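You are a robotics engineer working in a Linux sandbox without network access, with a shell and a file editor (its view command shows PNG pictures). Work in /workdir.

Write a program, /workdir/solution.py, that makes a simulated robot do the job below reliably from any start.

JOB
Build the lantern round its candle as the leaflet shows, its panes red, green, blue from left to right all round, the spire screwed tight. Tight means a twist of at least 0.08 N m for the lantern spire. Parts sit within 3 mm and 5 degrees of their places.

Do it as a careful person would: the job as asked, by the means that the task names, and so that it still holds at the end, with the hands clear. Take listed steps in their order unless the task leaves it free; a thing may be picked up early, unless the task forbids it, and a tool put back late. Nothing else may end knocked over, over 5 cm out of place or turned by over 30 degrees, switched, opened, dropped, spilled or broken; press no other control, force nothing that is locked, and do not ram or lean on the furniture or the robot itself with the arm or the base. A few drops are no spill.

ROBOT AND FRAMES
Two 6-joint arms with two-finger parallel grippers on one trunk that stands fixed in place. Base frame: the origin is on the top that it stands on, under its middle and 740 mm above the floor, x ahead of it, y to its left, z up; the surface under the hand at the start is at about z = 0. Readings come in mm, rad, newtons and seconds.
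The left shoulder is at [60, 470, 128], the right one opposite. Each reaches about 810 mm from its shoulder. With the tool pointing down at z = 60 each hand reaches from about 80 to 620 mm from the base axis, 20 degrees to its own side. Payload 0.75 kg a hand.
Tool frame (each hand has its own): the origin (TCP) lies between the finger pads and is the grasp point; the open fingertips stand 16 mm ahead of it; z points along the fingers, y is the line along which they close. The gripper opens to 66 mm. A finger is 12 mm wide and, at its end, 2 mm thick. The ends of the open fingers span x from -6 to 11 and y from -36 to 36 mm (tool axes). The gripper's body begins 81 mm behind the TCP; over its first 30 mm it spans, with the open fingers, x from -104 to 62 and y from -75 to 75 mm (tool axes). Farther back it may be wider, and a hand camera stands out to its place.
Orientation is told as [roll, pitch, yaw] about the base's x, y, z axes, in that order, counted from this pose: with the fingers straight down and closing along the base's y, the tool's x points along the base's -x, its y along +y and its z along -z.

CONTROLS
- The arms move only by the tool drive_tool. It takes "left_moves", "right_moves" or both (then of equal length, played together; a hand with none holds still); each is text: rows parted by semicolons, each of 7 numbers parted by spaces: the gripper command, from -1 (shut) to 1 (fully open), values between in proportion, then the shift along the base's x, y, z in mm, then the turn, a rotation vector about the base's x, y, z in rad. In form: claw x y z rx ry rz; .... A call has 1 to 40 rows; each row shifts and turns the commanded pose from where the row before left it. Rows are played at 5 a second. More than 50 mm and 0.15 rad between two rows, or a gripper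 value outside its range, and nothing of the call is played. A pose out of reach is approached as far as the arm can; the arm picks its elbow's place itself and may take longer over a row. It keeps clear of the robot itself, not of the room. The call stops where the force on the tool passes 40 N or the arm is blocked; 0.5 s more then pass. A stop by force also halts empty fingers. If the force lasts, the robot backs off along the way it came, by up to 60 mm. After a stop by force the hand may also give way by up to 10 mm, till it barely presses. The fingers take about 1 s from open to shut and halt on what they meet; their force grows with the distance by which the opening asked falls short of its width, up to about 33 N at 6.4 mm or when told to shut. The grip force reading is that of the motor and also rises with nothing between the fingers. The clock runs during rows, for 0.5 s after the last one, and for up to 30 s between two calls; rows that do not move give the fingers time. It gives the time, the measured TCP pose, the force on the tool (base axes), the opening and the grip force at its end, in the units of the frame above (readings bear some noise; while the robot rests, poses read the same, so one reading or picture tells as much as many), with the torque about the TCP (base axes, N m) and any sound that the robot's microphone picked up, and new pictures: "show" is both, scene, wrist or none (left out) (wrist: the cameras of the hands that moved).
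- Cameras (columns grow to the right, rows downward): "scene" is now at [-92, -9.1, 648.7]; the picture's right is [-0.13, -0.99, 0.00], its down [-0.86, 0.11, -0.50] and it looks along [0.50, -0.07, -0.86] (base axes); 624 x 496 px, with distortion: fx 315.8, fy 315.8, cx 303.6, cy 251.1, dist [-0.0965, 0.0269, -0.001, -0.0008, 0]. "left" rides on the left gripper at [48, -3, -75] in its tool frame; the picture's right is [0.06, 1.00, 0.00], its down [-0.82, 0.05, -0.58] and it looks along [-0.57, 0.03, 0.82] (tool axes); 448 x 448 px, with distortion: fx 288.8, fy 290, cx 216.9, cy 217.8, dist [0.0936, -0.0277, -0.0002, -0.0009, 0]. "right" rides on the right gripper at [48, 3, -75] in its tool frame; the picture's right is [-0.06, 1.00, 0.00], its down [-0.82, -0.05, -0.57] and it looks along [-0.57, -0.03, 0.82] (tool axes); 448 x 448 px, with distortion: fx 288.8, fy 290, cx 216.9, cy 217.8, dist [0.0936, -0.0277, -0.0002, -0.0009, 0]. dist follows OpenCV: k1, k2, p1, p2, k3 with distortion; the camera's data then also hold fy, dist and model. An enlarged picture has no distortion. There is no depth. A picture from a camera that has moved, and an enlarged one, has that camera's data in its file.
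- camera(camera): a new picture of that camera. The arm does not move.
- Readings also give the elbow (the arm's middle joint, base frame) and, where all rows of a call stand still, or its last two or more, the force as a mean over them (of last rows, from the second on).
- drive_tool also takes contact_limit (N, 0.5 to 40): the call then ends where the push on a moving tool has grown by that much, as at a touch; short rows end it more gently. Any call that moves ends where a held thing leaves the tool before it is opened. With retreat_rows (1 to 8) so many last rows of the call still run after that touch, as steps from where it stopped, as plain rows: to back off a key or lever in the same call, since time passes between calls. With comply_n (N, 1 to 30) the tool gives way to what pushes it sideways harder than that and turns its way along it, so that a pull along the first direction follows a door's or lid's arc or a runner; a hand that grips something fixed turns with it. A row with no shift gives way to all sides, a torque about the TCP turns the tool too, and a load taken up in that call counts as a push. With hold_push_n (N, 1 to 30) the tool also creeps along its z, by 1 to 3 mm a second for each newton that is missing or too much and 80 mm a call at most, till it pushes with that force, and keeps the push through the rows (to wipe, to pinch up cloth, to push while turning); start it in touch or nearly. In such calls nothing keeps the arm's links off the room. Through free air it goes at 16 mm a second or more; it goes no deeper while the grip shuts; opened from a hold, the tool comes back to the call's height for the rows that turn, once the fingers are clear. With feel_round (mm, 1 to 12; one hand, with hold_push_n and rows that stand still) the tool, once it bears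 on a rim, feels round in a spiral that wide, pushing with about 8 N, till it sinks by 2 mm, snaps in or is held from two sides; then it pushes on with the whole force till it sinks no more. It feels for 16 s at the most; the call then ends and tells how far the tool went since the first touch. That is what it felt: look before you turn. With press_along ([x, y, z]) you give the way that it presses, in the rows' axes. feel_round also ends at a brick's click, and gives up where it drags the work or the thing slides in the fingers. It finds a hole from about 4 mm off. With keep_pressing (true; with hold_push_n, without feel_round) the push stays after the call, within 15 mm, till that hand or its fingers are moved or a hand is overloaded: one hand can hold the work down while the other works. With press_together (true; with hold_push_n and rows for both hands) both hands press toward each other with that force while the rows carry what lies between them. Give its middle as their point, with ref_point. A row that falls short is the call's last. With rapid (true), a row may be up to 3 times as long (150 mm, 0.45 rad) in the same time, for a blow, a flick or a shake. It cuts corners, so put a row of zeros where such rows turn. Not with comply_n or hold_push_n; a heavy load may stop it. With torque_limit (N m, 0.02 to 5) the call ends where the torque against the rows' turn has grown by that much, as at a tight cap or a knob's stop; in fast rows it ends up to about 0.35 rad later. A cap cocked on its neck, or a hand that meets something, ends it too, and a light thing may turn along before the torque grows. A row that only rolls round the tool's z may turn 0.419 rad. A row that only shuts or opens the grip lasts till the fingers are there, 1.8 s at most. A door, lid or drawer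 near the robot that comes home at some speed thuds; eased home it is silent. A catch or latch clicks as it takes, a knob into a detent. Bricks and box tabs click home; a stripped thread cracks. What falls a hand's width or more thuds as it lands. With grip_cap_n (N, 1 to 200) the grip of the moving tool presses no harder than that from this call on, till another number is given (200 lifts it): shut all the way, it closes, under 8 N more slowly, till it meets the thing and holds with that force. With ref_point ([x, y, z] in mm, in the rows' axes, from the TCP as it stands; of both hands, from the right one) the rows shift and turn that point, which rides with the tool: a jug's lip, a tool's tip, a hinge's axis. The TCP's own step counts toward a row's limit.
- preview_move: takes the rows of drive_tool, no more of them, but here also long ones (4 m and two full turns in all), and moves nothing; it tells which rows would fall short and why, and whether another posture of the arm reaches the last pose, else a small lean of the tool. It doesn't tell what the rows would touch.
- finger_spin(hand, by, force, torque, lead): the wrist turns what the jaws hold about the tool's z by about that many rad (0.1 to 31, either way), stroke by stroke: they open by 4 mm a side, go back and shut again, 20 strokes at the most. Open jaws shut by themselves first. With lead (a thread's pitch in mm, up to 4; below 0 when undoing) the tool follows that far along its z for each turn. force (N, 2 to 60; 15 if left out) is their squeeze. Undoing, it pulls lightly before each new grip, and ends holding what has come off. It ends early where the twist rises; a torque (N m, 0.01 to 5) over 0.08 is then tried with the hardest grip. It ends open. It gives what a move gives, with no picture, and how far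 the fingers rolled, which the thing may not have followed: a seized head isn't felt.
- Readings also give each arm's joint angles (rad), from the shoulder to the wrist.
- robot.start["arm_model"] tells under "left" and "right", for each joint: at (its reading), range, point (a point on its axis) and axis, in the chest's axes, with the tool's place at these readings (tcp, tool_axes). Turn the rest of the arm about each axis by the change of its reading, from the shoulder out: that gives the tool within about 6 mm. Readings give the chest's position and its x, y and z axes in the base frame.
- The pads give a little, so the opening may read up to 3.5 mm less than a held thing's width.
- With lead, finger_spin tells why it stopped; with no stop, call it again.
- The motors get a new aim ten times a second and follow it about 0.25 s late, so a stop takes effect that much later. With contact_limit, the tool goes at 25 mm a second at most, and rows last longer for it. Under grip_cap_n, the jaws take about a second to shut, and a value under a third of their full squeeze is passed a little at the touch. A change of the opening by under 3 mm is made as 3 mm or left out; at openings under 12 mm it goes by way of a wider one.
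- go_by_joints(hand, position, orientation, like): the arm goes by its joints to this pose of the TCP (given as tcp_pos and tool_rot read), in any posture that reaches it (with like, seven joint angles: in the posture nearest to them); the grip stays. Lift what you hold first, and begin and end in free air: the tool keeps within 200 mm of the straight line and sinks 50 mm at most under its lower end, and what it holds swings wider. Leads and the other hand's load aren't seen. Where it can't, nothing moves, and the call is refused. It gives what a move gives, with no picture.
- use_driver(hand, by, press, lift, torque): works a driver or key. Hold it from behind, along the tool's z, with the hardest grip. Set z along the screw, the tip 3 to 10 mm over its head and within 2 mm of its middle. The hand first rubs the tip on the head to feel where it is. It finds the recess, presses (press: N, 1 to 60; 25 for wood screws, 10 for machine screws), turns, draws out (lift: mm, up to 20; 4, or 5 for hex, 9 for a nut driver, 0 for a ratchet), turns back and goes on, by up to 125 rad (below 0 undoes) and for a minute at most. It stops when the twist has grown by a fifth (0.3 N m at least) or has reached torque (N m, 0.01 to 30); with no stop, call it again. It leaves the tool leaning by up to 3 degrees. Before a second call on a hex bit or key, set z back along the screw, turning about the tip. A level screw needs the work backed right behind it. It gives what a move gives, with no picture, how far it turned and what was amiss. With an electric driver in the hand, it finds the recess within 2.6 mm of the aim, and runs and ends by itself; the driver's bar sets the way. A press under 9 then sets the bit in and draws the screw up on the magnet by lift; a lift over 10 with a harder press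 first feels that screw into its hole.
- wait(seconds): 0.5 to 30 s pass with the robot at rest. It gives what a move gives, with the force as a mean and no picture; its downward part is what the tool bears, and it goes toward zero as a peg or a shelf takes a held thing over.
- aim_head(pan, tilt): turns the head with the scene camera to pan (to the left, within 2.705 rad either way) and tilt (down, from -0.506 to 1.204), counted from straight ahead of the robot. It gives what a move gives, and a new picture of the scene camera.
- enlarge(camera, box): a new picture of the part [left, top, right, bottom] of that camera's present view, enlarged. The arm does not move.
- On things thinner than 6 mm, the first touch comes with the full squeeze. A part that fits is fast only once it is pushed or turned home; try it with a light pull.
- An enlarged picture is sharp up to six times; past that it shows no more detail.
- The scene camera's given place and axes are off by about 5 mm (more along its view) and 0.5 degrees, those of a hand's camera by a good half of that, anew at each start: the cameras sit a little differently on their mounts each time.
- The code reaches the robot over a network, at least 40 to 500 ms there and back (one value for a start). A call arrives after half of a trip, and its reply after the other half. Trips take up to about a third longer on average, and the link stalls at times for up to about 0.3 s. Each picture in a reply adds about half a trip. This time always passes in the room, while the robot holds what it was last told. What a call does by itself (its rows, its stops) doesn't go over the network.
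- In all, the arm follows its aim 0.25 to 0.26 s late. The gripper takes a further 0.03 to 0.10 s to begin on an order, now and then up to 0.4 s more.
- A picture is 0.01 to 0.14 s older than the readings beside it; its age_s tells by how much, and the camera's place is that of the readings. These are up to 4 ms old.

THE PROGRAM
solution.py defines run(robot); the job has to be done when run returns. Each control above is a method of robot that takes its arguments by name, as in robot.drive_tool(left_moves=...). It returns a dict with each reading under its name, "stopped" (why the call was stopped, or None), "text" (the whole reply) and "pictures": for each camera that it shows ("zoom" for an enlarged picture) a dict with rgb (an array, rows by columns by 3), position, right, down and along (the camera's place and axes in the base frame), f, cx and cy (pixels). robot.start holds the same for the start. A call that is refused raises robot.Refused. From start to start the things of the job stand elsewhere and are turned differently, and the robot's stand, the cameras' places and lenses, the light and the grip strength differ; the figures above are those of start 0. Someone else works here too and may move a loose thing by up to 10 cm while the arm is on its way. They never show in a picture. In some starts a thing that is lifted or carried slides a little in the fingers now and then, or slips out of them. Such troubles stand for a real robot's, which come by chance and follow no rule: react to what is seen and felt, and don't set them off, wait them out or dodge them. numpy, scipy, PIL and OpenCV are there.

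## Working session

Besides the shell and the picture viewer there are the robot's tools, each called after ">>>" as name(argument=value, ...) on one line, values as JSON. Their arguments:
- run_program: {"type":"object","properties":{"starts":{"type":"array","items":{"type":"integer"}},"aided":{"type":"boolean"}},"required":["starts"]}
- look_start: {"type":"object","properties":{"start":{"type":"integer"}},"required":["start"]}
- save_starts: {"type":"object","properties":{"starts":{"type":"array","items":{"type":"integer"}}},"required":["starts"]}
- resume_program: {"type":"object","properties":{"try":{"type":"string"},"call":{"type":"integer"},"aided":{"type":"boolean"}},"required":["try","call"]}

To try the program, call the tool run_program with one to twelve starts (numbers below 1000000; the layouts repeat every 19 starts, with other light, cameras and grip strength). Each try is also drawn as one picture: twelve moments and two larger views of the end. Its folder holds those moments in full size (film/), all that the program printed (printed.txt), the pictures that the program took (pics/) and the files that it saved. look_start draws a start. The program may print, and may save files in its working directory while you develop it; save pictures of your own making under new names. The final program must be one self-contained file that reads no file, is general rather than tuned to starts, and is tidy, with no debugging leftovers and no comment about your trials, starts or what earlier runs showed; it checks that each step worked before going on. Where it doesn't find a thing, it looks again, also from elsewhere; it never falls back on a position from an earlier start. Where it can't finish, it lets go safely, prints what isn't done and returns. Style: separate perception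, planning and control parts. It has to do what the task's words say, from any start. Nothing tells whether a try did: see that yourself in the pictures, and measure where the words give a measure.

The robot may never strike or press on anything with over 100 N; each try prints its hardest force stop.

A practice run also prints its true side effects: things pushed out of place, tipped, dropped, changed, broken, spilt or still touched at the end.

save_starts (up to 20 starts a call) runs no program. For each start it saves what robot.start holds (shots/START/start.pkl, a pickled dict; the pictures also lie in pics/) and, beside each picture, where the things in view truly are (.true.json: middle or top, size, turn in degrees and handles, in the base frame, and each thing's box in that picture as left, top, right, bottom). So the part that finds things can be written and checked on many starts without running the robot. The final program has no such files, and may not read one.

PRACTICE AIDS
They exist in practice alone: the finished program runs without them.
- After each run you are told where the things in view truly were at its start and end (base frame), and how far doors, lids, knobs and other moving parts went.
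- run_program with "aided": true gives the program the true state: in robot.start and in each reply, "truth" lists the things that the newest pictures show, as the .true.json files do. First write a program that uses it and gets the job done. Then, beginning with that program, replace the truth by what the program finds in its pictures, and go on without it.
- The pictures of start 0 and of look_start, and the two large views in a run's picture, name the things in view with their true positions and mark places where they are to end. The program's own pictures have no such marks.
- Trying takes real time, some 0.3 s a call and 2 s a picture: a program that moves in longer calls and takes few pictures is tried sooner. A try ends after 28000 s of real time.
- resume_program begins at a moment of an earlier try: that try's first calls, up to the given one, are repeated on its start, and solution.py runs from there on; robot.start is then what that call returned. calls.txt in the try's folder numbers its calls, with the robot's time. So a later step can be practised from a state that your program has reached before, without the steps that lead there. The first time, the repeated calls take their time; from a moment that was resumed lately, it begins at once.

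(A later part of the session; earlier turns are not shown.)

```bash
cd /workdir && cat src/e_world.py src/f_survey.py; cat drops.py devhooks.py sim.py
```

```text
from c_parts import *
from d_fit import *
# =============================================================================
# Perception: what is known about the things on the table
# =============================================================================

PANE_COLOURS = ("red", "green", "blue")
ROUND = 12
SURE, CERTAIN = 0.55, 0.74
SWAY = np.array([1, 1, 1, 50, 50, 50])


class Trouble(Exception):
    """A step did not work."""


class Thing:
    """Its pose is kept relative to what carries it: a rack, the foot, a hand or nothing.

    slide is how far it may slide down between the fingers while it is carried.
    """

    def __init__(self, name, shape, symmetry, colour, slide=24.0):
        self.name, self.shape, self.symmetry, self.colour = name, shape, symmetry, colour
        self.slide = slide
        self.holder = self.local = None
        self.misses = []

    @property
    def known(self):
        return self.local is not None and getattr(self.holder, "known", True)

    @property
    def pose(self):
        return self.local if self.holder is None else self.holder.pose @ self.local

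    @property
    def centre(self):
        """The middle of its axis, in its own frame."""
        return EZ * self.shape.bounds[:, 2].mean()

    @property
    def middle(self):
        return apply(self.pose, self.centre)

    @property
    def lying(self):
        return lean(self.pose) > 45 * DEG

    def resting(self, place, yaw, tipped=0.0):
        """Its pose on the table with its middle over the place, tipped by that angle towards yaw."""
        turned = turn(EZ, yaw)
        if tipped:
            turned = turned @ turn(EY, tipped) @ turn(EZ, np.pi / 2 if self.name == "pane" else 0.0)
        middle = apply(turned, self.centre)
        return shift(*(place[:2] - middle[:2]), -apply(turned, self.shape.corners)[:, 2].min()) @ turned

    def settled(self, where):
        """The pose of rest on the table that is nearest to the given one."""
        if lean(where) < 20 * DEG:
            where = upright(where[:3, 3], heading(where[:3, 0]))
        return shift(z=-apply(where, self.shape.corners)[:, 2].min()) @ where

    def put(self, where, holder=None):
        self.holder, self.local = holder, where if holder is None else inverse(holder.pose) @ where

    def forget(self):
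        """Notes that it is not where it was thought to be."""
        if self.known:
            self.misses.append(self.middle)
        self.holder = self.local = None

    def likes(self, where):
        """The poses in which the thing looks the same as in the given one."""
        return [where @ turn(EZ, angle) for angle in np.arange(self.symmetry) * 2 * np.pi / self.symmetry]


class World:
    def __init__(self):
        self.foot = Thing("foot", FOOT, 6, "warm")
        self.candle = Thing("candle", CANDLE, ROUND, "white")
        self.posts = [Thing("post", POST, 3, "warm", slide=42.0) for _ in range(6)]
        self.panes = [Thing("pane", PANE, 2, colour) for colour in 2 * PANE_COLOURS]
        self.roof = Thing("roof", ROOF, 6, "warm")
        self.spire = Thing("spire", SPIRE, ROUND, "warm")
        self.post_rack = Thing("post rack", POST_RACK, 2, "warm")
        self.pane_rack = Thing("pane rack", PANE_RACK, 2, "warm")
        self.leaflet = Thing("leaflet", LEAFLET, 1, "white")
        self.things = [self.leaflet, self.pane_rack, self.foot, self.post_rack, self.roof, self.spire, self.candle,
                       *self.posts, *self.panes]
        for part, place in zip(self.posts + self.panes, RACK_PLACES["post"] + RACK_PLACES["pane"]):
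            part.holder, part.local = self.rack_of(part), place

    def known(self, without=()):
        return [thing for thing in self.things if thing.known and thing not in without]

    def load_of(self, holder):
        return [thing for thing in self.things if thing.holder is holder and thing.local is not None]

    def rack_of(self, part):
        return {"post": self.post_rack, "pane": self.pane_rack}.get(part.name)

    def free(self, base, places):
        """Those places in a rack or the foot in which nothing stands."""
        return [place for place in places
                if all(np.linalg.norm((place - part.local)[:3, 3]) > 10 for part in self.load_of(base))]

    def homes(self, part):
        """The things that have places made for the part, each with those that are free."""
        homes = [(self.foot, FOOT_PLACES.get(part.name, [])), (self.rack_of(part), RACK_PLACES.get(part.name, []))]
        return [(base, self.free(base, places)) for base, places in homes if self.free(base, places)]

    def firm_load(self, base):
        """All that stands in a thing, except the roof, which has play."""
        return [thing for thing in self.load_of(base) if thing is not self.roof]

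    def assembly(self, base):
        """The shape of a thing together with what stands in it."""
        load = self.firm_load(base)
        if not load:
            return base.shape
        shape = Shape()
        shape.include(base.shape, np.eye(4))
        for thing in load:
            shape.include(thing.shape, thing.local, 0.3)
        return shape

    def screens(self, thing):
        """What may hide the thing and its load."""
        return [(STAND, np.eye(4), 3.0)] + [(other.shape, other.pose, 0.0 if other is thing.holder else 1.0)
                                            for other in self.known([thing, *self.firm_load(thing)])]


def best_fit(view, shape, guesses, reach, prior, screens):
    """The best fit of a resting thing that lies within reach mm of one of the guesses."""
    grain = np.clip(np.ptp(shape.bounds, axis=0)[:2].max() / 100, 0.5, 3.0)
    guesses = best_guesses(view, shape, guesses, reach, screens, grain, count=min(4, 1 + len(guesses) // 3))
    fits = [fit([view], shape, guess, prior, 2 * grain + 0.08 * reach, screens) for guess in guesses]
    best = max(fits, key=lambda found: found.support)
    return fit([view], shape, best.pose, prior, 1.5 * grain, screens, anchor=guesses[fits.index(best)])


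def find_near(view, world, thing, screens, reach, turned, prior):
    """The best fit of a resting thing that may be off by reach mm and turned by that many degrees."""
    axis = pose(thing.middle)
    yaws = np.arange(-(turned // 5), turned // 5 + 1) * 5 if thing.lying or thing.symmetry in (2, 6) else [0]
    rolls = np.arange(-60, 60, 12) if thing.name == "post" and turned else [0]
    guesses = [axis @ turn(EZ, yaw * DEG) @ inverse(axis) @ thing.pose @ turn(EZ, roll * DEG)
               for yaw in yaws for roll in rolls]
    return best_fit(view, world.assembly(thing), guesses, reach, prior, world.screens(thing) + screens)


def find_in_hand(view, part, arm, screens, stray):
    """The best fit of a held part, which may have slid along the pads or turned between them.

    The range of the search grows with stray, which is 1 for a small slide.
    """
    tool, screens = arm.pose, [arm.fingers(), *screens]
    pad = tool @ pose(PAD)
    prior = spread((3, 1.0, 4), (0.015, 0.08, 0.015 if part.name == "pane" else 0.1), tool[:3, :3])
    rolls = (0, -15, 15) if part.name in ("post", "roof") and stray > 1 else (0,)
    pivoted = [pad @ turn(EY, angle * DEG) @ inverse(pad) @ part.pose @ turn(EZ, roll * DEG)
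               for angle in np.arange(-15 * stray, 15 * stray + 1, 1.5) for roll in rolls]
    slides = np.array([(x, 0, z) for x in np.arange(-6 - 3 * stray, 7 + 3 * stray, 1.5)
                       for z in np.arange(-9 - 3 * stray, part.slide + 4 * stray, 1.5)]) @ tool[:3, :3].T
    guesses = [part.pose, *best_shifts(view, part.shape, pivoted, slides, screens, 8 * stray)]
    fits = [fit([view], part.shape, guess, prior, 1.5, screens) for guess in guesses]
    best = max(fits, key=lambda found: found.support - 0.002 * np.linalg.norm(difference(found.pose, part.pose) * SWAY))
    return fit([view], part.shape, best.pose, prior, 1.0, screens)
from e_world import *
from scipy.optimize import linear_sum_assignment
from devhooks import *  # dev
# =============================================================================
# Perception: searching the table
# =============================================================================

TABLE = np.array([[-110, -640], [640, 640]])
HUES = {"warm": (38, 20, 0.37), "red": (-4, 18, 0.3), "green": (130, 50, 0.22), "blue": (228, 35, 0.25)}
TIPPINGS = {"candle": (0, 90), "post": (90,), "pane": (90,), "spire": (90, 0, 116.6)}
ON_TABLE = spread((30, 30, 3), (0.01, 0.01, 0.3))
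NEAR_BY = spread((10, 10, 1.5), (0.015, 0.015, 0.2))


def on_table(points):
    return ((points[..., :2] > TABLE[0]) & (points[..., :2] < TABLE[1])).all(-1)


def table_colour(view):
    """The most common colour on the part of the table that the view shows."""
    rows, columns = np.mgrid[0:view.size[1]:6, 0:view.size[0]:6]
    pixels = np.stack([columns, rows], -1)
    colours = view.rgb[rows, columns][on_table(view.at_height(pixels, 0)) & (view.rays(pixels)[..., 2] < 0)].astype(float)
    plain = colours[np.ptp(colours, axis=1) < 0.3 * colours.max(1)]
    return np.percentile(plain, 60, axis=0) if len(plain) > 50 else view.grey


def coloured(view, colour):
    """Which pixels have this colour, with the table's colour taken as grey."""
    balanced = cv2.GaussianBlur(view.rgb.astype(np.float32), (0, 0), 0.8) / view.grey.astype(np.float32)
    hue, saturation, value = cv2.split(cv2.cvtColor(balanced, cv2.COLOR_RGB2HSV))
    if colour == "white":
        return (saturation < 0.22) & (value > 1.22)
    middle, width, least = HUES[colour]
    return (np.abs(wrap(hue - middle, 360)) < width) & (saturation > least) & (value > 0.3)


def silhouette(view, shape, where):
    mask = np.zeros(view.size[::-1], np.uint8)
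    for _, _, _, corners in shape.solids:
        pixels = np.clip(view.project(apply(where, corners)), -5000, 5000)
        cv2.fillConvexPoly(mask, cv2.convexHull(np.round(pixels).astype(np.int32)), 1)
    return mask


def likely_places(view, world, thing, count=6):
    """Where the view shows patches of the thing's colour that no known thing accounts for."""
    mask = coloured(view, thing.colour).astype(np.float32)
    scale = view.f / np.linalg.norm(view.at_height(view.size / 2, 0) - view.eye)
    margin = np.ones((1 + 2 * int(4 * scale + 0.5),) * 2, np.uint8)
    for other in world.known([thing, *world.load_of(thing)]):
        if other.colour == thing.colour or other is world.leaflet:
            mask[cv2.dilate(silhouette(view, other.shape, other.pose), margin) > 0] = 0
    rows, columns = np.indices(mask.shape)
    places = view.at_height(np.stack([columns, rows], -1), min(thing.centre[2], 0.4 * thing.shape.bounds[1, 0] + 20))
    mask *= on_table(places)
    size = scale * np.sqrt(np.prod(np.sort(np.ptp(thing.shape.bounds, axis=0))[1:]))
    density = cv2.GaussianBlur(mask, (0, 0), size / 4) - 0.7 * cv2.GaussianBlur(mask, (0, 0), size / 1.5)
    found = []
    while len(found) < count and density.max() > 0.06:
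        row, column = np.unravel_index(density.argmax(), density.shape)
        found.append(places[row, column])
        density[np.hypot(rows - row, columns - column) < 0.8 * size] = 0
    return found


def resting_poses(thing, place):
    """The ways in which the thing may rest there."""
    poses = []
    for tipped in TIPPINGS.get(thing.name, (0,)):
        span = 360 if tipped else 90 if thing.name == "leaflet" else 360 // thing.symmetry
        yaws = [0] if not tipped and thing.symmetry == ROUND else range(-span // 2, span // 2, 10)
        poses += [thing.resting(place, yaw * DEG, tipped * DEG) for yaw in yaws]
    return poses


def overlap(world, thing, where):
    """How deep the thing in this pose would reach into the other things."""
    points = apply(where, thing.shape.skin)
    return max(shape.depth_of(apply(inverse(screen_pose), points)) for shape, screen_pose, _ in world.screens(thing))


def credit(view, world, thing, found, screens):
    """How well a fit is borne out by edges and colour, how much of it is in view, and whether it has room."""
    shape = world.assembly(thing)
    in_view = len(Outline(view, shape, found.pose, screens).points) / (len(Outline(view, shape, found.pose).points) + 1)
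    share = colour_shares(view, thing, found.pose, screens, [thing.colour])[0]
    missed = any(np.linalg.norm(apply(found.pose, thing.centre) - place) < 15 for place in thing.misses)
    return (found.support * min(1.0, share / 0.45) * min(1.0, in_view / 0.4) * (0.75 if missed else 1.0)
            * np.interp(overlap(world, thing, found.pose), (8, 16), (1, 0)))


def search(look, world, thing):
    """The thing's pose, if the camera that look(points, border) works can find it on the table."""
    view, shape, screens = look(), world.assembly(thing), world.screens(thing)
    size = np.ptp(shape.bounds, axis=0).max()

    def examine(view, guesses, reach):
        found = best_fit(view, shape, guesses, reach, ON_TABLE, screens)
        return credit(view, world, thing, found, screens), found.pose

    rough = [examine(view, resting_poses(thing, place), 0.3 * size) for place in likely_places(view, world, thing)]
    best, best_score = None, SURE
    for _, where in sorted(rough, key=lambda entry: -entry[0])[:4]:
        close = look(apply(where, shape.corners), 20)
        if size > 130:
            guesses = [where @ turn(EZ, angle * DEG) for angle in np.arange(-7.5, 8, 1.5)]
        else:
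            guesses = resting_poses(thing, apply(where, thing.centre))
        score, where = examine(close, guesses, 18)
        show(close, shape, Fit(where, score, 0, None), f"search {thing.name} {np.array([r[0] for r in rough])}")  # dev
        if score > best_score:
            best, best_score = where, score
        if score > CERTAIN:
            break
    return best


def colour_shares(view, part, where, screens, colours):
    """For each colour, the share of the part's visible surface that shows it."""
    points = apply(where, part.shape.skin)
    points += 0.15 * (apply(where, part.centre) - points)
    points = points[view.contains(view.project(points))]
    for shape, screen_pose, _ in screens:
        local = inverse(screen_pose)
        points = points[~shape.hides(apply(local, view.eye), apply(local, points), 1.0)]
    columns, rows = np.round(view.project(points)).astype(int).T
    return np.array([coloured(view, colour)[rows, columns].sum() / (len(points) + 5) for colour in colours])


def search_places(view, world, part, base, places, screens):
    """The part's pose, if the view shows it in one of these places of a rack or the foot."""
    screens = world.screens(part) + screens
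    rolls = np.arange(-60, 60, 12) if part.name == "post" and base is not world.foot else [0]
    reach = 25 if base is world.pane_rack else 3
    best, best_score = None, SURE
    for place in places:
        guesses = [base.pose @ place @ turn(EZ, roll * DEG) for roll in rolls]
        found = best_fit(view, part.shape, guesses, reach, NEAR_BY, screens)
        off = np.abs((inverse(base.pose @ place) @ found.pose)[:3, 3]) - (reach + 1, 4, 4)
        share = colour_shares(view, part, found.pose, screens, [part.colour])[0]
        score = found.support * min(1.0, share / 0.45, found.count / 40) * (off.max() < 0)
        show(view, part.shape, found, f"place {part.name} {score:.2f} {share:.2f}", base.pose @ place)  # dev
        if score > best_score:
            best, best_score = found.pose, score
    return best


def sort_panes(view, world):
    """Notes which of the panes in the rack has which colour."""
    panes = world.load_of(world.pane_rack)
    colours = [pane.colour for pane in panes]
    shares = [colour_shares(view, pane, pane.pose, world.screens(pane), colours) for pane in panes]
    places = [pane.local for pane in panes]
    for k, place in zip(linear_sum_assignment(shares, maximize=True)[1], places):
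        panes[k].local = place
    log("pane shares", np.sort(shares, axis=1)[:, [-1, -3]].T)  # dev
"""dev: opens the fingers at chosen moments, as a slip-out would. plan = {(part name, nth lift): fraction of the way; 0 = end of lift, <0 = that far up in the lift}"""
import sys; sys.path[:0]=['/workdir','/workdir/src']
from m_job import *
import collections
def install(plan):
    n=collections.Counter(); pending={}
    lift,align=Skills.lift,Skills.align
    def drop(arm,part):
        w=arm.width; log('DROP',part.name,part.middle); arm.open_to(w+7); arm.open_to(0)
        raise Trouble('dropped for test')
    def new_lift(s,arm,part):
        n[part.name]+=1; f=plan.get((part.name,n[part.name]))
        if f is not None and f<0: arm.move(shift(z=-f)@arm.pose,fastest=12,slowest=4); drop(arm,part)
        lift(s,arm,part)
        if f==0: drop(arm,part)
        if f: pending[part.name]=f
    def new_align(s,arm,part,base,seats):
        f=pending.pop(part.name,None)
        if f:
            depth=depth_in(part,base); k=plan_seat(s.planner(arm),part,[base.pose@x for x in seats],depth)
            goal=arm.joints_for(s.tool_for(part,base,seats[k],depth+HOVER))-(0,.06,0,0,0,0)
            c=[arm.q]+s.planner(arm).route(goal); path=np.vstack([np.linspace(a,b,2+int(arm.travel(a,b)/20))[1:] for a,b in zip(c,c[1:])])
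            i=min(len(path)-1,int(f*len(path))); arm.swing([*path[:i:4][1:],path[i]]); drop(arm,part)
        return align(s,arm,part,base,seats)
    Skills.lift,Skills.align=new_lift,new_align
"""development only: logging, overlays, checkpoints"""
import sys,pickle,os,time
sys.path[:0]=['/workdir','/workdir/src']
import numpy as np, cv2
np.set_printoptions(precision=2,suppress=True,linewidth=200)
DD=np.array([1,1,1,57.3,57.3,57.3])
class D: link=None; n=0; calls=0; t0=time.time()
def log(*a):
    t=D.link.readings['time_s'] if D.link else 0
    with open('log.txt','a') as f: print('%6.1f c%d'%(t,D.calls),*[('%.2f'%x if isinstance(x,float) else x) for x in a],file=f)
def show(view,shape,found,tag,before=None,screens=()):
    import dev
    from a_geometry import difference
    D.n+=1
    log(f'[{D.n}]',tag,'sup %.2f n %d'%(found.support,found.count),'' if before is None else difference(found.pose,before)*DD)
    os.makedirs('ov',exist_ok=True)
    im=dev.overlay(view,[(shape,found.pose)],1.25,screens); cv2.putText(im,f'{D.n} {tag} {found.support:.2f}',(4,16),0,0.5,(255,255,255),2)
    cv2.imwrite(f'ov/{D.n:03d}.jpg',im)
    pickle.dump(dict(rgb=cv2.imencode('.png',view.rgb)[1],f=view.f,cx=view.cx,cy=view.cy,camera=view.camera,found=found.pose,before=before,tag=tag,
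        tools=[(a.pose,a.width) for a in D.job.arms],things=[(t.name,t.pose if t.known else None,t.local,('arm',D.job.arms.index(t.holder)) if t.holder in D.job.arms else None if t.holder is None else D.job.world.things.index(t.holder)) for t in D.job.world.things]),open(f'ov/{D.n:03d}.pkl','wb'))
class Counting:
    def __init__(s,robot): s._r=robot; s.start=robot.start; s.Refused=robot.Refused
    def __getattr__(s,name):
        if name.startswith('__'): raise AttributeError(name)
        f=getattr(s._r,name)
        def g(**kw):
            r=f(**kw); D.calls+=1
            if r.get("stopped") and "asked for" not in r["stopped"]: log('STOPPED',name,r['stopped'])
            if r.get('sound'): log('SOUND',name,r['sound'])
            return r
        return g
def attach(job):
    D.link,D.job=job.link,job; job.link.robot=Counting(job.link.robot)
def checkpoint(job,name):
    import c_parts
    robot=job.link.robot; job.link.robot=None
    class P(pickle.Pickler):
        def persistent_id(s,o):
            for k,v in vars(c_parts).items():
                if v is o and isinstance(o,c_parts.Shape): return k
    os.makedirs('ck',exist_ok=True)
    P(open(f'ck/{name}.pkl','wb')).dump((job,D.calls)); job.link.robot=robot; log('CHECKPOINT',name,'call',D.calls)
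def restore(robot,path):
    import e_world; e_world.Thing.slide=24.0; e_world.Thing.misses=[]
    import c_parts
    class U(pickle.Unpickler):
        def persistent_load(s,k): return getattr(c_parts,k)
    job,D.calls=U(open(path,'rb')).load(); job.link.robot=robot; attach(job); return job
def truth_survey(job):
    from a_geometry import upright,turn,shift,EZ,EY,DEG,inverse,apply,pose
    import c_parts as C
    T=job.link.readings['truth']; W=job.world; g=lambda s:[t for t in T if s in t['name']]
    up=lambda t,d=0: upright([*t['centre'][:2],t['foot_top_z'][0]],(t['yaw']+d)*DEG)
    W.foot.put(up(g('foot')[0],90)); W.roof.put(up(g('roof')[0],90)); W.candle.put(up(g('candle')[0]))
    for rack,parts,name in((W.post_rack,W.posts,'post'),(W.pane_rack,W.panes,'pane')):
        ts=g(name); c=np.mean([t['centre'] for t in ts],0); rack.put(upright((c[0],c[1],0),ts[0]['yaw']*DEG))
        for p,t in zip(parts,ts):
            p.put(up(t),rack)
            if name=='pane': p.colour=t['name'].split()[0]
    s=g('spire')[0]; W.spire.put(upright(s['centre'],(s['yaw']+180)*DEG)@turn(EY,np.pi/2)@shift(z=-21))
    W.leaflet.put(upright((412.5,155,0),5.3*DEG))

def lag_log(arm,path,aims,sense,free):
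    with open('lag.pkl','ab') as f: pickle.dump(dict(side=arm.side,path=path,aims=np.array(aims),sense=sense,free=free,q=arm.q,load=[t.name for t in D.job.world.load_of(arm)],jz=arm.chain.jacobian(arm.q)[2],call=D.calls,F=arm.reading('force')),f)

def play_log(arm,aim,reply):
    with open('play.pkl','ab') as f: pickle.dump(dict(side=arm.side,aim=aim,q=arm.q,call=D.calls,t=reply['time_s'],pos=arm.pose[:3,3],stopped=reply['stopped'],width=arm.width,T=arm.reading('wrist_torque'),by=[sys._getframe(k).f_code.co_name for k in (2,3)]),f)

def log_error(e):
    import traceback
    if type(e).__name__ not in ('Trouble','Lost'): log('BUG',traceback.format_exc()[-600:].replace('\n',' / '))
    else: log('  from',' < '.join(f.name for f in traceback.extract_tb(e.__traceback__)[:0:-1]))
"""dev: a Job with the true layout and no robot, for planning tests"""
import sys,pickle; sys.path[:0]=['/workdir','/workdir/src']
from layouts import things
from m_job import *
import devhooks, m_job, l_skills
class R:
    class Refused(Exception): pass
def job_for(n):
    r=R(); r.start=pickle.load(open(f'/workdir/shots/{n}/start.pkl','rb')); r.start['truth']=things(n)
    job=Job(r); truth_survey(job)
    for arm in job.arms: set_tool(arm,pose(arm.chain.shoulder+(200,0,170),FINGERS_DOWN))
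    return job
def set_tool(arm,tool):
    q=arm.joints_for(tool); T=arm.chain.forward(q); rd=arm.link.readings; s=arm.side
    rd[s+'_joint angles']=np.insert(q,2,0); rd[s+'_tcp_pos']=T[:3,3]; rd[s+'_tool_rot']=Rotation.from_matrix(T[:3,:3]@FINGERS_DOWN).as_euler('xyz')
def top(job,title='',extra=()):
    im=np.full((300,440,3),255,np.uint8); S=0.42
    px=lambda p:np.int32(np.c_[220-np.atleast_2d(p)[:,1]*S,275-np.atleast_2d(p)[:,0]*S])
    for sh,P,col in [(t.shape,t.pose,(0,0,200) if t.name=='spire' else (0,150,0) if t.name=='candle' else (0,0,0)) for t in job.world.known()]+[(s,P,(255,0,200)) for s,P in extra]:
        cv2.polylines(im,[cv2.convexHull(px(apply(P,sh.corners)))],True,col,1)
    for c,r in(((0,0,0),62),((60,470,0),110),((60,-470,0),110),((60,470,0),505),((60,-470,0),470)): cv2.circle(im,tuple(px(np.array(c))[0].tolist()),int(r*S),(200,160,120),1)
    cv2.putText(im,str(title),(5,20),0,.6,(0,0,0),2); return im
def mosaic(ims,cols=3):
    while len(ims)%cols: ims.append(ims[0]*0+255)
    cv2.imwrite('/workdir/view/a.png',np.vstack([np.hstack(ims[k:k+cols]) for k in range(0,len(ims),cols)]))
# ---- dry run: arms teleport, perception is perfect
import h_arm, f_survey, time
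def set_q(arm,q):
    T=arm.chain.forward(q); rd=arm.link.readings; s=arm.side
    rd[s+'_joint angles']=np.insert(q,2,0); rd[s+'_tcp_pos']=T[:3,3]; rd[s+'_tool_rot']=Rotation.from_matrix(T[:3,:3]@FINGERS_DOWN).as_euler('xyz')
EVENTS=[]
def dry():
    import os; os.chdir('/tmp')
    def follow(self,path,free=True,**o):
        set_q(self,np.array(path)[-1])
        if self.claw>-1: self.link.readings[self.side+'_width']=(self.claw+1)*33
        return True
    def open_to(self,w,**o): self.claw=claw_for(w); self.link.readings[self.side+'_width']=w
    Arm.follow=follow; Arm.regain_aim=lambda s:None; Arm.open_to=open_to
    Arm.roll=lambda s,a,**o:(set_q(s,s.q+a*s.chain.roll_sense*np.eye(6)[5]),True)[1]; Arm.spin_tight=lambda s,t,l:t
    Skills.sight=lambda s,arm,thing,r,t:thing.pose; Skills.check_grip=lambda s,a,p:None; Skills.calibrate=lambda s,a:None; Skills.caught=lambda *a:True
    old=Skills.close_on
    def close_on(s,arm,part,grasp):
        old(s,arm,part,grasp); arm.link.readings[arm.side+'_width']=grip_width(part,grasp)
        EVENTS.append('%s:%s%d%s'%(arm.side[0],part.name[:4],round(180-lean(arm.pose)/DEG),'h' if part.name=='post' and apply(grasp,PAD)[2]>72 else ''))
    Skills.close_on=close_on
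    Job.survey=lambda s:None; Job.regrip_spire=lambda s,a:0.0
    for m in list(sys.modules.values()):
        if getattr(m,'log',None) is devhooks.log and m is not devhooks: m.log=lambda *a:None
def with_leaflet(n):
    job=job_for(n); W=job.world; import os
    f=f'/workdir/shots/{n}/leaflet.npy'
    if not os.path.exists(f):
        f_survey.show=lambda *a:None
        v=View(job.link.readings['pictures']['scene']); p=search(lambda *a:v,World(),World().leaflet)
        if p is None: print('no leaflet',n); p=upright((430,150,0),0)
        np.save(f,W.leaflet.settled(p))
    W.leaflet.put(np.load(f)); return job
def dry_run(job,first=0,last=99):
    EVENTS.clear()
    for name,step in list(job.steps())[first:last]:
        try: step()
        except Trouble as e: EVENTS.append(f'!!! {name}: {e}'); return False
    return True
```

```bash
cd /workdir && cat src/h_arm.py src/c_parts.py
```

```text
from g_kin import *
from f_survey import *
from devhooks import *  # dev
# =============================================================================
# Control: moving one arm
# =============================================================================

FULL_OPENING = 66.0
CAMERA_MOUNTS = {"left": pose((47.86, -2.63, -74.92), rotation((-0.4903, -0.4616, 1.4599))),
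                 "right": pose((47.65, 2.9, -75.71), rotation((-0.4692, -0.498, 1.5744)))}
ROW_SHIFT, ROW_TURN, ROW_ROLL, ROWS_PER_CALL = 49.0, 0.148, 0.35, 40


def claw_for(width):
    return 2 * min(width, FULL_OPENING) / FULL_OPENING - 1


class Link:
    """The robot and its newest readings."""

    def __init__(self, robot):
        self.robot = robot
        self.readings = dict(robot.start)

    def call(self, name, **arguments):
        try:
            reply = getattr(self.robot, name)(**arguments)
        except self.robot.Refused as refusal:
            raise Trouble(f"{name} was refused: {refusal}")
        self.readings.update(reply)
        return reply

    def picture(self, camera, box=None):
        if box is None:
            return self.call("camera", camera=camera)["pictures"][camera]
        return self.call("enlarge", camera=camera, box=[int(round(v)) for v in box])["pictures"]["zoom"]


class Head:
    def __init__(self, link):
        self.link = link
        self.lens = link.readings["pictures"]["scene"]
        self.grey = USUAL_GREY

    def aim(self, pan, tilt):
        self.lens = self.link.call("aim_head", pan=pan, tilt=tilt)["pictures"]["scene"]
        self.grey = table_colour(View(self.lens))

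    def look(self, points=None, border=0.0):
        """The picture taken when the head was aimed, or a new one enlarged round the given points."""
        if points is None:
            return View(self.lens, grey=self.grey)
        box = frame(self.lens, reported_camera(self.lens), points, border)
        return View(self.link.picture("scene", box), grey=self.grey)


def eased(length, fastest, slowest):
    """The fractions of a way that are done after each row, with gentle steps at both ends."""
    first, last = [], []
    step = slowest
    while sum(first) + sum(last) < length:
        last.append(step)
        if sum(first) + sum(last) < length:
            first.append(min(fastest, 2 * step))
        step = min(fastest, 2 * step)
    steps = np.array(first + last[::-1] or [1.0])
    return np.cumsum(steps) / steps.sum()


class Lags:
    """How far friction and weight keep each joint behind its aim; learned from where the joints come to rest."""

    USUAL = 1e-3 * np.array([[-0.7, 2.2, 0, 0, 1.4], [3.5, 2.7, -21.2, 13.7, 0.3], [0.3, 5.0, -12.2, 0, 7.0],
                             [0, 2.1, 0, 0, 1.3], [0.4, 1.8, -14.1, 0, 4.5], [0, 2.6, 0, 0, 2.0]])

    def __init__(self, chain):
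        self.chain = chain
        self.weights = self.USUAL.copy()
        self.doubts = np.tile(0.1 * np.eye(5), (6, 1, 1))

    def terms(self, q, sense, pace):
        """For each joint: one, the way it turns (-1, 0 or 1), the lever of the hand's weight, and their products."""
        tool, points, axes = self.chain.frames(q)
        lever = np.cross(apply(tool, (-10, 0, -90)) - points, axes)[:, 2] / 400
        return np.stack(np.broadcast_arrays(1.0, sense, lever, sense * lever, sense * pace), 1)

    def at(self, q, sense=0.0, pace=0.0):
        return (self.weights * self.terms(q, sense, pace)).sum(1)

    def learn(self, q, sense, pace, errors, joints):
        for joint, terms in zip(joints, self.terms(q, sense, pace)[joints]):
            self.doubts[joint] += np.diag([0.003, 0.003, 0, 0, 0])
            along = self.doubts[joint] @ terms
            gain = along / (terms @ along + 1)
            self.weights[joint] += gain * np.clip(errors[joint], -0.012, 0.012)
            self.doubts[joint] -= np.outer(gain, along)


class Arm:
    """One arm. Joint angles are in terms of the readings; tool poses are the true ones."""

    def __init__(self, link, side):
        self.link, self.side = link, side
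        self.chain = Chain(link.readings, side)
        self.lens = link.readings["pictures"][side]
        self.offsets = np.zeros(6)
        self.mount, self.grey = CAMERA_MOUNTS[side], USUAL_GREY
        self.lags = Lags(self.chain)
        self.claw = 1.0
        self.aim = None

    def reading(self, name):
        return np.array(self.link.readings[f"{self.side}_{name}"], float)

    @property
    def q(self):
        """The joint angles, refined by the tool's pose, which is read more finely."""
        q = self.reading("joint angles")[JOINTS]
        error = difference(tool_pose(self.reading("tcp_pos"), self.reading("tool_rot")), self.chain.forward(q))
        return q + self.chain.step(q, error)

    @property
    def width(self):
        return float(self.reading("width"))

    @property
    def pose(self):
        return self.tool_at(self.q)

    def tool_at(self, q):
        return self.chain.forward(q + self.offsets)

    def joints_for(self, tool):
        q = self.chain.solve(tool)
        if q is None:
            raise Trouble(f"the {self.side} arm cannot reach a pose")
        q += self.chain.step(q, difference(tool, self.chain.forward(q)))
        return q - self.offsets

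    def regain_aim(self):
        """Sets the commanded pose, which is not reported and strays over many rows, to a known one."""
        aim = self.q + self.lags.at(self.q)
        goal = self.chain.forward(aim)
        angles = Rotation.from_matrix(goal[:3, :3] @ FINGERS_DOWN).as_euler("xyz")
        self.link.call("go_by_joints", hand=self.side, position=goal[:3, 3].tolist(), orientation=angles.tolist(),
                       like=np.insert(aim, 2, 0.0).tolist())
        self.aim = aim

    def rows(self, aims):
        """The rows that take the commanded pose through these joint aims."""
        if self.aim is None:
            self.regain_aim()
        rows = []
        for before, aim in zip([self.aim, *aims], aims):
            step = difference(self.chain.forward(aim), self.chain.forward(before))
            count = 1 + int(max(np.linalg.norm(step[:3]) / ROW_SHIFT, np.linalg.norm(step[3:]) / ROW_TURN))
            rows += [np.r_[self.claw, step / count]] * count
        return rows

    def play(self, rows, aim, **options):
        """Sends rows that end at this joint aim. Tells whether all of them were played."""
        self.aim = None
        for k in range(0, len(rows), ROWS_PER_CALL):
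            moves = ";".join(" ".join(f"{v:.6f}" for v in row) for row in rows[k:k + ROWS_PER_CALL])
            reply = self.link.call("drive_tool", **{f"{self.side}_moves": moves}, **options)
            play_log(self, aim, reply)  # dev
            if reply["stopped"] or "reach" in reply["text"]:
                return False
        self.aim = aim
        return True

    def follow(self, path, free=True, **options):
        """Takes the joints through the path, one entry a row. Tells whether all of it was played."""
        if self.aim is None:
            self.regain_aim()
        path = np.vstack([self.q, path])
        steps = np.diff(path, axis=0)
        moving = np.ptp(path, axis=0) > 0.0012
        pace = np.minimum(np.abs(steps[-3:].sum(0)) / 0.1, 1.0)
        sense, aims = np.zeros(6), []
        for q, step in zip(path, np.vstack([steps, np.zeros(6)])):
            sense = np.where(moving & (np.abs(step) > 1e-4), np.sign(step), sense)
            aims.append(q + self.lags.at(q, sense, pace))
        played = self.play(self.rows(aims), aims[-1], **options)
        lag_log(self, path, aims, sense, free and played)  # dev
        if played and free:
            turned = np.minimum(path[-1] * sense, self.q * sense) - (path[-7:] * sense).min(0) > 0.004
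            self.lags.learn(path[-1], sense, pace, path[-1] - self.q, np.flatnonzero(turned))
        return played

    def line(self, goal, point=(0, 0, 0), fastest=30.0, slowest=3.0, start=None):
        """The joint path on which a point of the tool goes straight to where it is at the goal."""
        start = (self.pose if start is None else start) @ pose(point)
        step = difference(goal @ pose(point), start)
        path = np.array([self.joints_for(nudged(start, done * step) @ inverse(pose(point)))
                         for done in eased(np.linalg.norm(step * LEVER), fastest, slowest)])
        return np.unwrap(np.vstack([self.q, path]), axis=0)[1:]

    def arrive(self, path):
        """Follows a path through free air and checks that the arm got to its end."""
        if not self.follow(path) or np.abs(self.q - path[-1]).max() > 0.06:
            raise Trouble(f"the {self.side} arm was held up ({self.link.readings['stopped']})")

    def move(self, goal, **pace):
        self.arrive(self.line(goal, **pace))

    def travel(self, q, goal):
        """How far the tool goes on the straight way in joint space, with turns counted as shifts."""
        samples = [self.chain.forward(q + s * (goal - q)) for s in np.linspace(0, 1, 7)]
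        steps = np.array([difference(b, a) for a, b in zip(samples, samples[1:])])
        return 6 * max(np.linalg.norm(steps[:, :3], axis=1).max(), 310 * np.linalg.norm(steps[:, 3:], axis=1).max())

    def swing(self, corners):
        """Goes straight in joint space to each of the given postures in turn."""
        self.regain_aim()
        legs = zip([self.q, *corners], corners)
        self.arrive(np.vstack([a + eased(self.travel(a, b), 43.0, 6.0 if b is corners[-1] else 15.0)[:, None] * (b - a)
                               for a, b in legs]))

    def lift_by_shoulder(self, height):
        """Raises the hand by at least a small height, whatever it carries."""
        start = self.pose[2, 3]
        self.follow([self.q - 0.003 * np.eye(6)[1]], free=False)
        for _ in range(8):
            if self.aim is not None and self.pose[2, 3] < start + height:
                aim = self.aim - 0.005 * np.eye(6)[1]
                self.play(self.rows([aim]), aim)
        return self.pose[2, 3] - start

    def roll(self, angle, **options):
        """Turns the hand about its own axis. Tells whether it turned all the way."""
        if self.aim is None:
            self.regain_aim()
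        count = 1 + int(abs(angle) / ROW_ROLL)
        change = angle * self.chain.roll_sense
        row = np.r_[self.claw, 0, 0, 0, self.chain.frames(self.aim)[2][5] * change / count]
        return self.play([row] * count, self.aim + change * np.eye(6)[5], **options)

    def spin_tight(self, torque, lead):
        """Screws on with the wrist's own strokes. Gives the twist that stopped them, or zero."""
        reply = self.link.call("finger_spin", hand=self.side, by=4.0, torque=torque, lead=lead)
        self.aim, self.claw = None, 1.0
        log("finger_spin", reply["fingers rolled"], reply["strokes"], reply.get("sound"))  # dev
        reason = reply["stopped"] or ""
        twist = re.search(r"(\d+\.\d+) N m", reason)
        return float(twist.group(1)) if twist else torque * ("torque asked for" in reason)

    def open_to(self, width, **options):
        """Sets the fingers. First the aims drop their lead, under which the joints would creep on."""
        aim = self.q + self.lags.at(self.q)
        rows = self.rows([aim])
        self.claw = claw_for(width)
        self.play(rows + [np.r_[self.claw, np.zeros(6)]], aim, **options)

    def look(self, points=None, border=0.0):
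        """A picture from the hand's camera, enlarged round the given points and a border in mm."""
        camera = self.pose @ self.mount
        return View(self.link.picture(self.side, frame(self.lens, camera, points, border)), camera, self.grey)

    def fingers(self, margin=1.0):
        return gripper_shape(self.width), self.pose, margin
from b_shape import *
# =============================================================================
# Perception: the parts of the lantern
# =============================================================================

RING_RADIUS = 60.0
FOOT_TOP = 33.0


def foot_shape():
    """Origin under the middle; a socket lies on the x axis."""
    shape = Shape(2.5)
    tiers = [hexagon(88, 0), hexagon(88, 7), hexagon(78, 16)]
    for tier in tiers:
        shape.loop(tier)
    shape.hull(np.vstack(tiers))
    for k in range(6):
        angle = k * SIXTH
        socket = polar(RING_RADIUS, angle, FOOT_TOP)
        shape.loop(socket + polar(7.45, angle + np.pi + np.arange(3) * 2 * SIXTH), spacing=1.2)
        shape.arc(socket, 10.8, angle - 1.7, angle + 1.7, weight=0.3)
        shape.cone(socket, 16, 11, FOOT_TOP, 11, weight=0.5)
        wall = turn(EZ, angle + SIXTH / 2) @ shift(RING_RADIUS * np.cos(SIXTH / 2))
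        for x in (-2.8, 2.8):
            shape.line(*apply(wall, [[x, -18, FOOT_TOP], [x, 18, FOOT_TOP]]), weight=0.5)
        shape.hull(apply(wall, box_corners((-2.8, -25, 16), (2.8, 25, FOOT_TOP))))
    shape.arc((0, 0, FOOT_TOP), 14.45)
    shape.arc((0, 0, FOOT_TOP), 11.4)
    shape.cone((0, 0), 16, 14.45, FOOT_TOP, 14.45)
    return shape


POST_RADIUS, POST_LENGTH, PEG_LENGTH = 7.92, 112.0, 16.0
GROOVE_HALF_WIDTH, GROOVE_FLOOR = 1.9, 3.5


def post_shape():
    """Origin under the peg; a groove faces along x."""
    shape = Shape(1.0)
    gap = np.arcsin(GROOVE_HALF_WIDTH / POST_RADIUS)
    lip, floor = POST_RADIUS * np.cos(gap), GROOVE_FLOOR
    for k in range(3):
        angle = k * 2 * SIXTH
        for z in (PEG_LENGTH, POST_LENGTH):
            shape.arc((0, 0, z), POST_RADIUS, angle + gap, angle + 2 * SIXTH - gap)
        groove = apply(turn(EZ, angle), [[x, y * GROOVE_HALF_WIDTH, POST_LENGTH]
                                         for x, y in ((lip, -1), (floor, -1), (floor, 1), (lip, 1))])
        for a, b in zip(groove, groove[1:]):
            shape.line(a, b)
        for corner in groove[[0, 3]]:
            shape.line(corner, corner - (POST_LENGTH - PEG_LENGTH) * EZ, spacing=3)
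    shape.cone((0, 0), PEG_LENGTH, POST_RADIUS, POST_LENGTH, POST_RADIUS, spacing=3)
    peg = [np.vstack([apply(turn(EZ, k * 2 * SIXTH), [[-corner, flat, z], [-corner, -flat, z]]) for k in range(3)])
           for z, corner, flat in ((0, 3.5, 0.1), (3, 5.95, 0.65), (PEG_LENGTH, 5.95, 0.65))]
    shape.loop(peg[1], spacing=0.7)
    shape.hull(np.vstack(peg))
    return shape


PANE_WIDTH, PANE_THICKNESS, PANE_HEIGHT = 52.0, 3.0, 94.0


def pane_shape():
    """Origin under the middle; x runs along the width. Seen edge-on, its corners tell the most."""
    shape = Shape(1.5)
    shape.box((-PANE_WIDTH / 2, -PANE_THICKNESS / 2, 0), (PANE_WIDTH / 2, PANE_THICKNESS / 2, PANE_HEIGHT))
    for x in (-PANE_WIDTH / 2, PANE_WIDTH / 2):
        for z in (0, PANE_HEIGHT):
            shape.line((x, -0.9, z), (x, 0.9, z), weight=5, spacing=0.6)
    return shape


def turned_shape(profile, spacing, smooth=()):
    """A round part from its profile, which lists heights and radii; at some heights no edge shows."""
    shape = Shape(spacing, turned=True)
    for (z0, r0), (z1, r1) in zip(profile, profile[1:]):
        shape.cone((0, 0), z0, r0, z1, r1)
    for z, radius in profile:
        if z not in smooth:
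            shape.arc((0, 0, z), radius)
    return shape


KNOB_TOP, STUD_TOP = 71.0, 80.0
CANDLE_PROFILE = [(0, 9), (2, 11), (58, 11), (60, 9)]
SPIRE_PROFILE = [(0, 10), (4, 14), (17, 14), (24, 5.8), (42, 1.5)]
ROOF_PROFILE = [(0, 73.5), (12, 73.5), (37, 44), (50.8, 15.2)]
KNOB_PROFILE = [(50.8, 12.85), (70.3, 12.85), (KNOB_TOP, 12.3)]
STUD_PROFILE = [(KNOB_TOP, 3), (79, 3), (STUD_TOP, 1.9)]


def roof_shape():
    """Origin under the middle; a corner lies on the x axis."""
    shape = Shape(2.5)
    tiers = [hexagon(radius, z) for z, radius in ROOF_PROFILE]
    for lower, upper in zip(tiers, tiers[1:]):
        shape.loop(lower)
        for a, b in zip(lower, upper):
            shape.line(a, b)
    shape.hull(np.vstack(tiers))
    shape.include(turned_shape(KNOB_PROFILE, 1.2), np.eye(4), 0.6)
    shape.include(turned_shape(STUD_PROFILE, 1.0, smooth=(KNOB_TOP, 79)), np.eye(4))
    return shape


RACK_PLACES = {"post": [shift(x, y, 10) for x in (-30, 30) for y in (-60, 0, 60)],
               "pane": [shift(x, y, 10) for x in (-82, 0, 82) for y in (-35, 35)]}


def post_rack_shape():
    shape = Shape(3.0)
    shape.box((-55, -85, 0), (55, 85, 26))
    return shape


def pane_rack_shape():
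    shape = Shape(3.0)
    shape.box((-125.5, -60, 0), (125.5, 60, 10))
    for y in (-47, -32.9, 23, 37.1):
        shape.box((-118, y, 10), (118, y + 9.9, 28), weight=0.5)
    return shape


def leaflet_shape():
    """A tent; origin in the middle of the printed face's lower edge, x to the back."""
    shape = Shape(6.0)
    face = np.array([[0, -210, 0], [0, 210, 0], [94, 210, 282], [94, -210, 282]])
    shape.loop(face)
    shape.hull(np.vstack([face, [[188, -210, 0], [188, 210, 0]]]))
    return shape


def stand_shape():
    """The robot's fixed parts: the head's pole and the arms' bases."""
    shape = Shape()
    for xy, radius, top in (((0, 0), 62, 45), ((0, 0), 45, 105), ((60, 470), 110, 20), ((60, -470), 110, 20),
                            ((60, 470), 75, 130), ((60, -470), 75, 130)):
        shape.cone(xy, 0, radius, top, radius, weight=0)
    ring = polar(24, np.arange(8) * np.pi / 4)
    shape.hull(np.vstack([ring + (-10, 0, 105), ring + (-180, 0, 584)]))
    return shape


PAD, FINGERTIP = np.array([2.5, 0.0, 8.0]), 16.0
FINGER_END = np.array([[-1.85, 0, FINGERTIP], [8.04, 0, FINGERTIP]])


def gripper_shape(width):
    """The fingers at this opening, in the tool's frame."""
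    shape = Shape(1.0)
    for side in (-1, 1):
        def place(points):
            return (np.asarray(points, float) + (0, width / 2, 0)) * (1, side, 1)
        shape.line(*place([[8.04, 2.3, 16], [14.3, 15.5, -15]]))
        shape.line(*place([[8.04, 0, 16], [-1.85, 0, 16]]), spacing=0.7)
        shape.line(*place([[-1.85, 0, 16], [-13, 3, -15]]))
        sections = ((16, (-1.85, 8.04), (0.3, 2.3)), (-15, (-13, 14.3), (2.2, 15.5)), (-55, (-27, 23), (5, 30)))
        shape.hull(place([[x, y, z] for z, xs, ys in sections for x in xs for y in ys]))
        shape.hull(place(box_corners((-30, 5, -85), (29, 45, -43))))
    return shape


FOOT, POST, PANE, ROOF = foot_shape(), post_shape(), pane_shape(), roof_shape()
CANDLE, SPIRE = turned_shape(CANDLE_PROFILE, 1.2), turned_shape(SPIRE_PROFILE, 0.8, smooth=(24,))
POST_RACK, PANE_RACK, LEAFLET, STAND = post_rack_shape(), pane_rack_shape(), leaflet_shape(), stand_shape()

SOCKETS = [turn(EZ, k * SIXTH) @ shift(RING_RADIUS, 0, FOOT_TOP - PEG_LENGTH) for k in range(6)]
SLOTS = [turn(EZ, (k + 0.5) * SIXTH) @ shift(RING_RADIUS * np.cos(SIXTH / 2), 0, FOOT_TOP) @ turn(EZ, np.pi / 2)
         for k in range(6)]
POST_TOP = FOOT_TOP - PEG_LENGTH + POST_LENGTH
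CUP, ROOF_SEAT, SPIRE_SEAT = shift(z=16), shift(z=POST_TOP - 9), shift(z=KNOB_TOP)
FOOT_PLACES = {"candle": [CUP], "post": SOCKETS, "pane": SLOTS, "roof": [ROOF_SEAT]}
```

```bash
cd /workdir && for d in runs/04[0-9]_start* runs/05[0-9]_start*; do if [ -f $d/printed.txt ]; then n=$(grep -c Trouble $d/printed.txt); if [ $n -gt 0 ]; then echo "$d: $(grep Trouble $d/printed.txt | sed 's/Trouble: the //; s/ is not where it was\./ lost/' | uniq -c | tr -s ' ' | tr '\n' ';' | cut -c1-260) => $(tail -1 $d/printed.txt | cut -c1-30)"; fi; fi; done; ls -d runs/04[0-9]_start* runs/05[0-9]_start* | wc -l
```

```text
runs/040_start58:  7 left arm has no grasp for the spire.; => Not done: bring the foot withi
runs/040_start60:  1 spire lost; => The lantern is built.
runs/040_start63:  1 foot lost; => The lantern is built.
runs/041_start69:  2 leaflet lost; 7 foot lost; => Not done: slide in pane 1 (red
runs/041_start70:  1 foot lost; => The lantern is built.
runs/041_start71:  1 post sticks.; => The lantern is built.
runs/041_start72:  1 foot lost; => The lantern is built.
runs/041_start74:  7 left arm has no grasp for the spire.; => Not done: bring the foot withi
runs/043_start88:  7 foot lost; => Not done: bring the foot withi
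runs/043_start93:  1 pane lost; 1 pane does not go in.; 2 pane lost; 1 spire lost; => The lantern is built.
runs/044_start78:  1 foot lost; 7 pane lost; => Not done: slide in pane 1 (red
runs/044_start86:  1 post sticks.; 1 pane lost; 1 right arm has no grasp for the pane.; 2 pane lost; 3 right arm has no grasp for the pane.; => Not done: slide in pane 2 (gre
runs/044_start88:  7 foot lost; => Not done: bring the foot withi
runs/044_start93:  1 left arm was held up (stopped in row 6 (left hand): the held thing left the tool; the commanded pose is now the measured one).; => The lantern is built.
runs/048_start104:  1 pane rack lost; => The lantern is built.
runs/048_start105:  1 pane lost; => The lantern is built.
runs/048_start107:  1 pane lost; => The lantern is built.
runs/048_start112:  1 foot lost; 1 post lost; 1 post sticks.; 2 pane cannot be set in as it is held.; => The lantern is built.
runs/048_start78:  1 pane lost; => The lantern is built.
runs/048_start97:  7 leaflet lost; => Not done: find the parts; brin
runs/052_start206:  1 spire lost; => The lantern is built.
runs/052_start209:  1 foot lost; => The lantern is built.
runs/052_start217:  1 foot lost; => The lantern is built.
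runs/052_start239:  1 right arm was held up (stopped in row 7 (right hand): the held thing left the tool; the commanded pose is now the measured one).; 6 right arm has no grasp for the spire.; => Not done: screw the spire tigh
runs/052_start255:  1 spire lost; => The lantern is built.
runs/052_start97:  1 candle lost; 1 right arm was held up (stopped in row 6 (right hand): the held thing left the tool; the commanded pose is now the measured one).; 1 roof lost; 1 right arm was held up (stopped in row 6 (right hand): the held thing left the tool; the commanded => The lantern is built.
49
```

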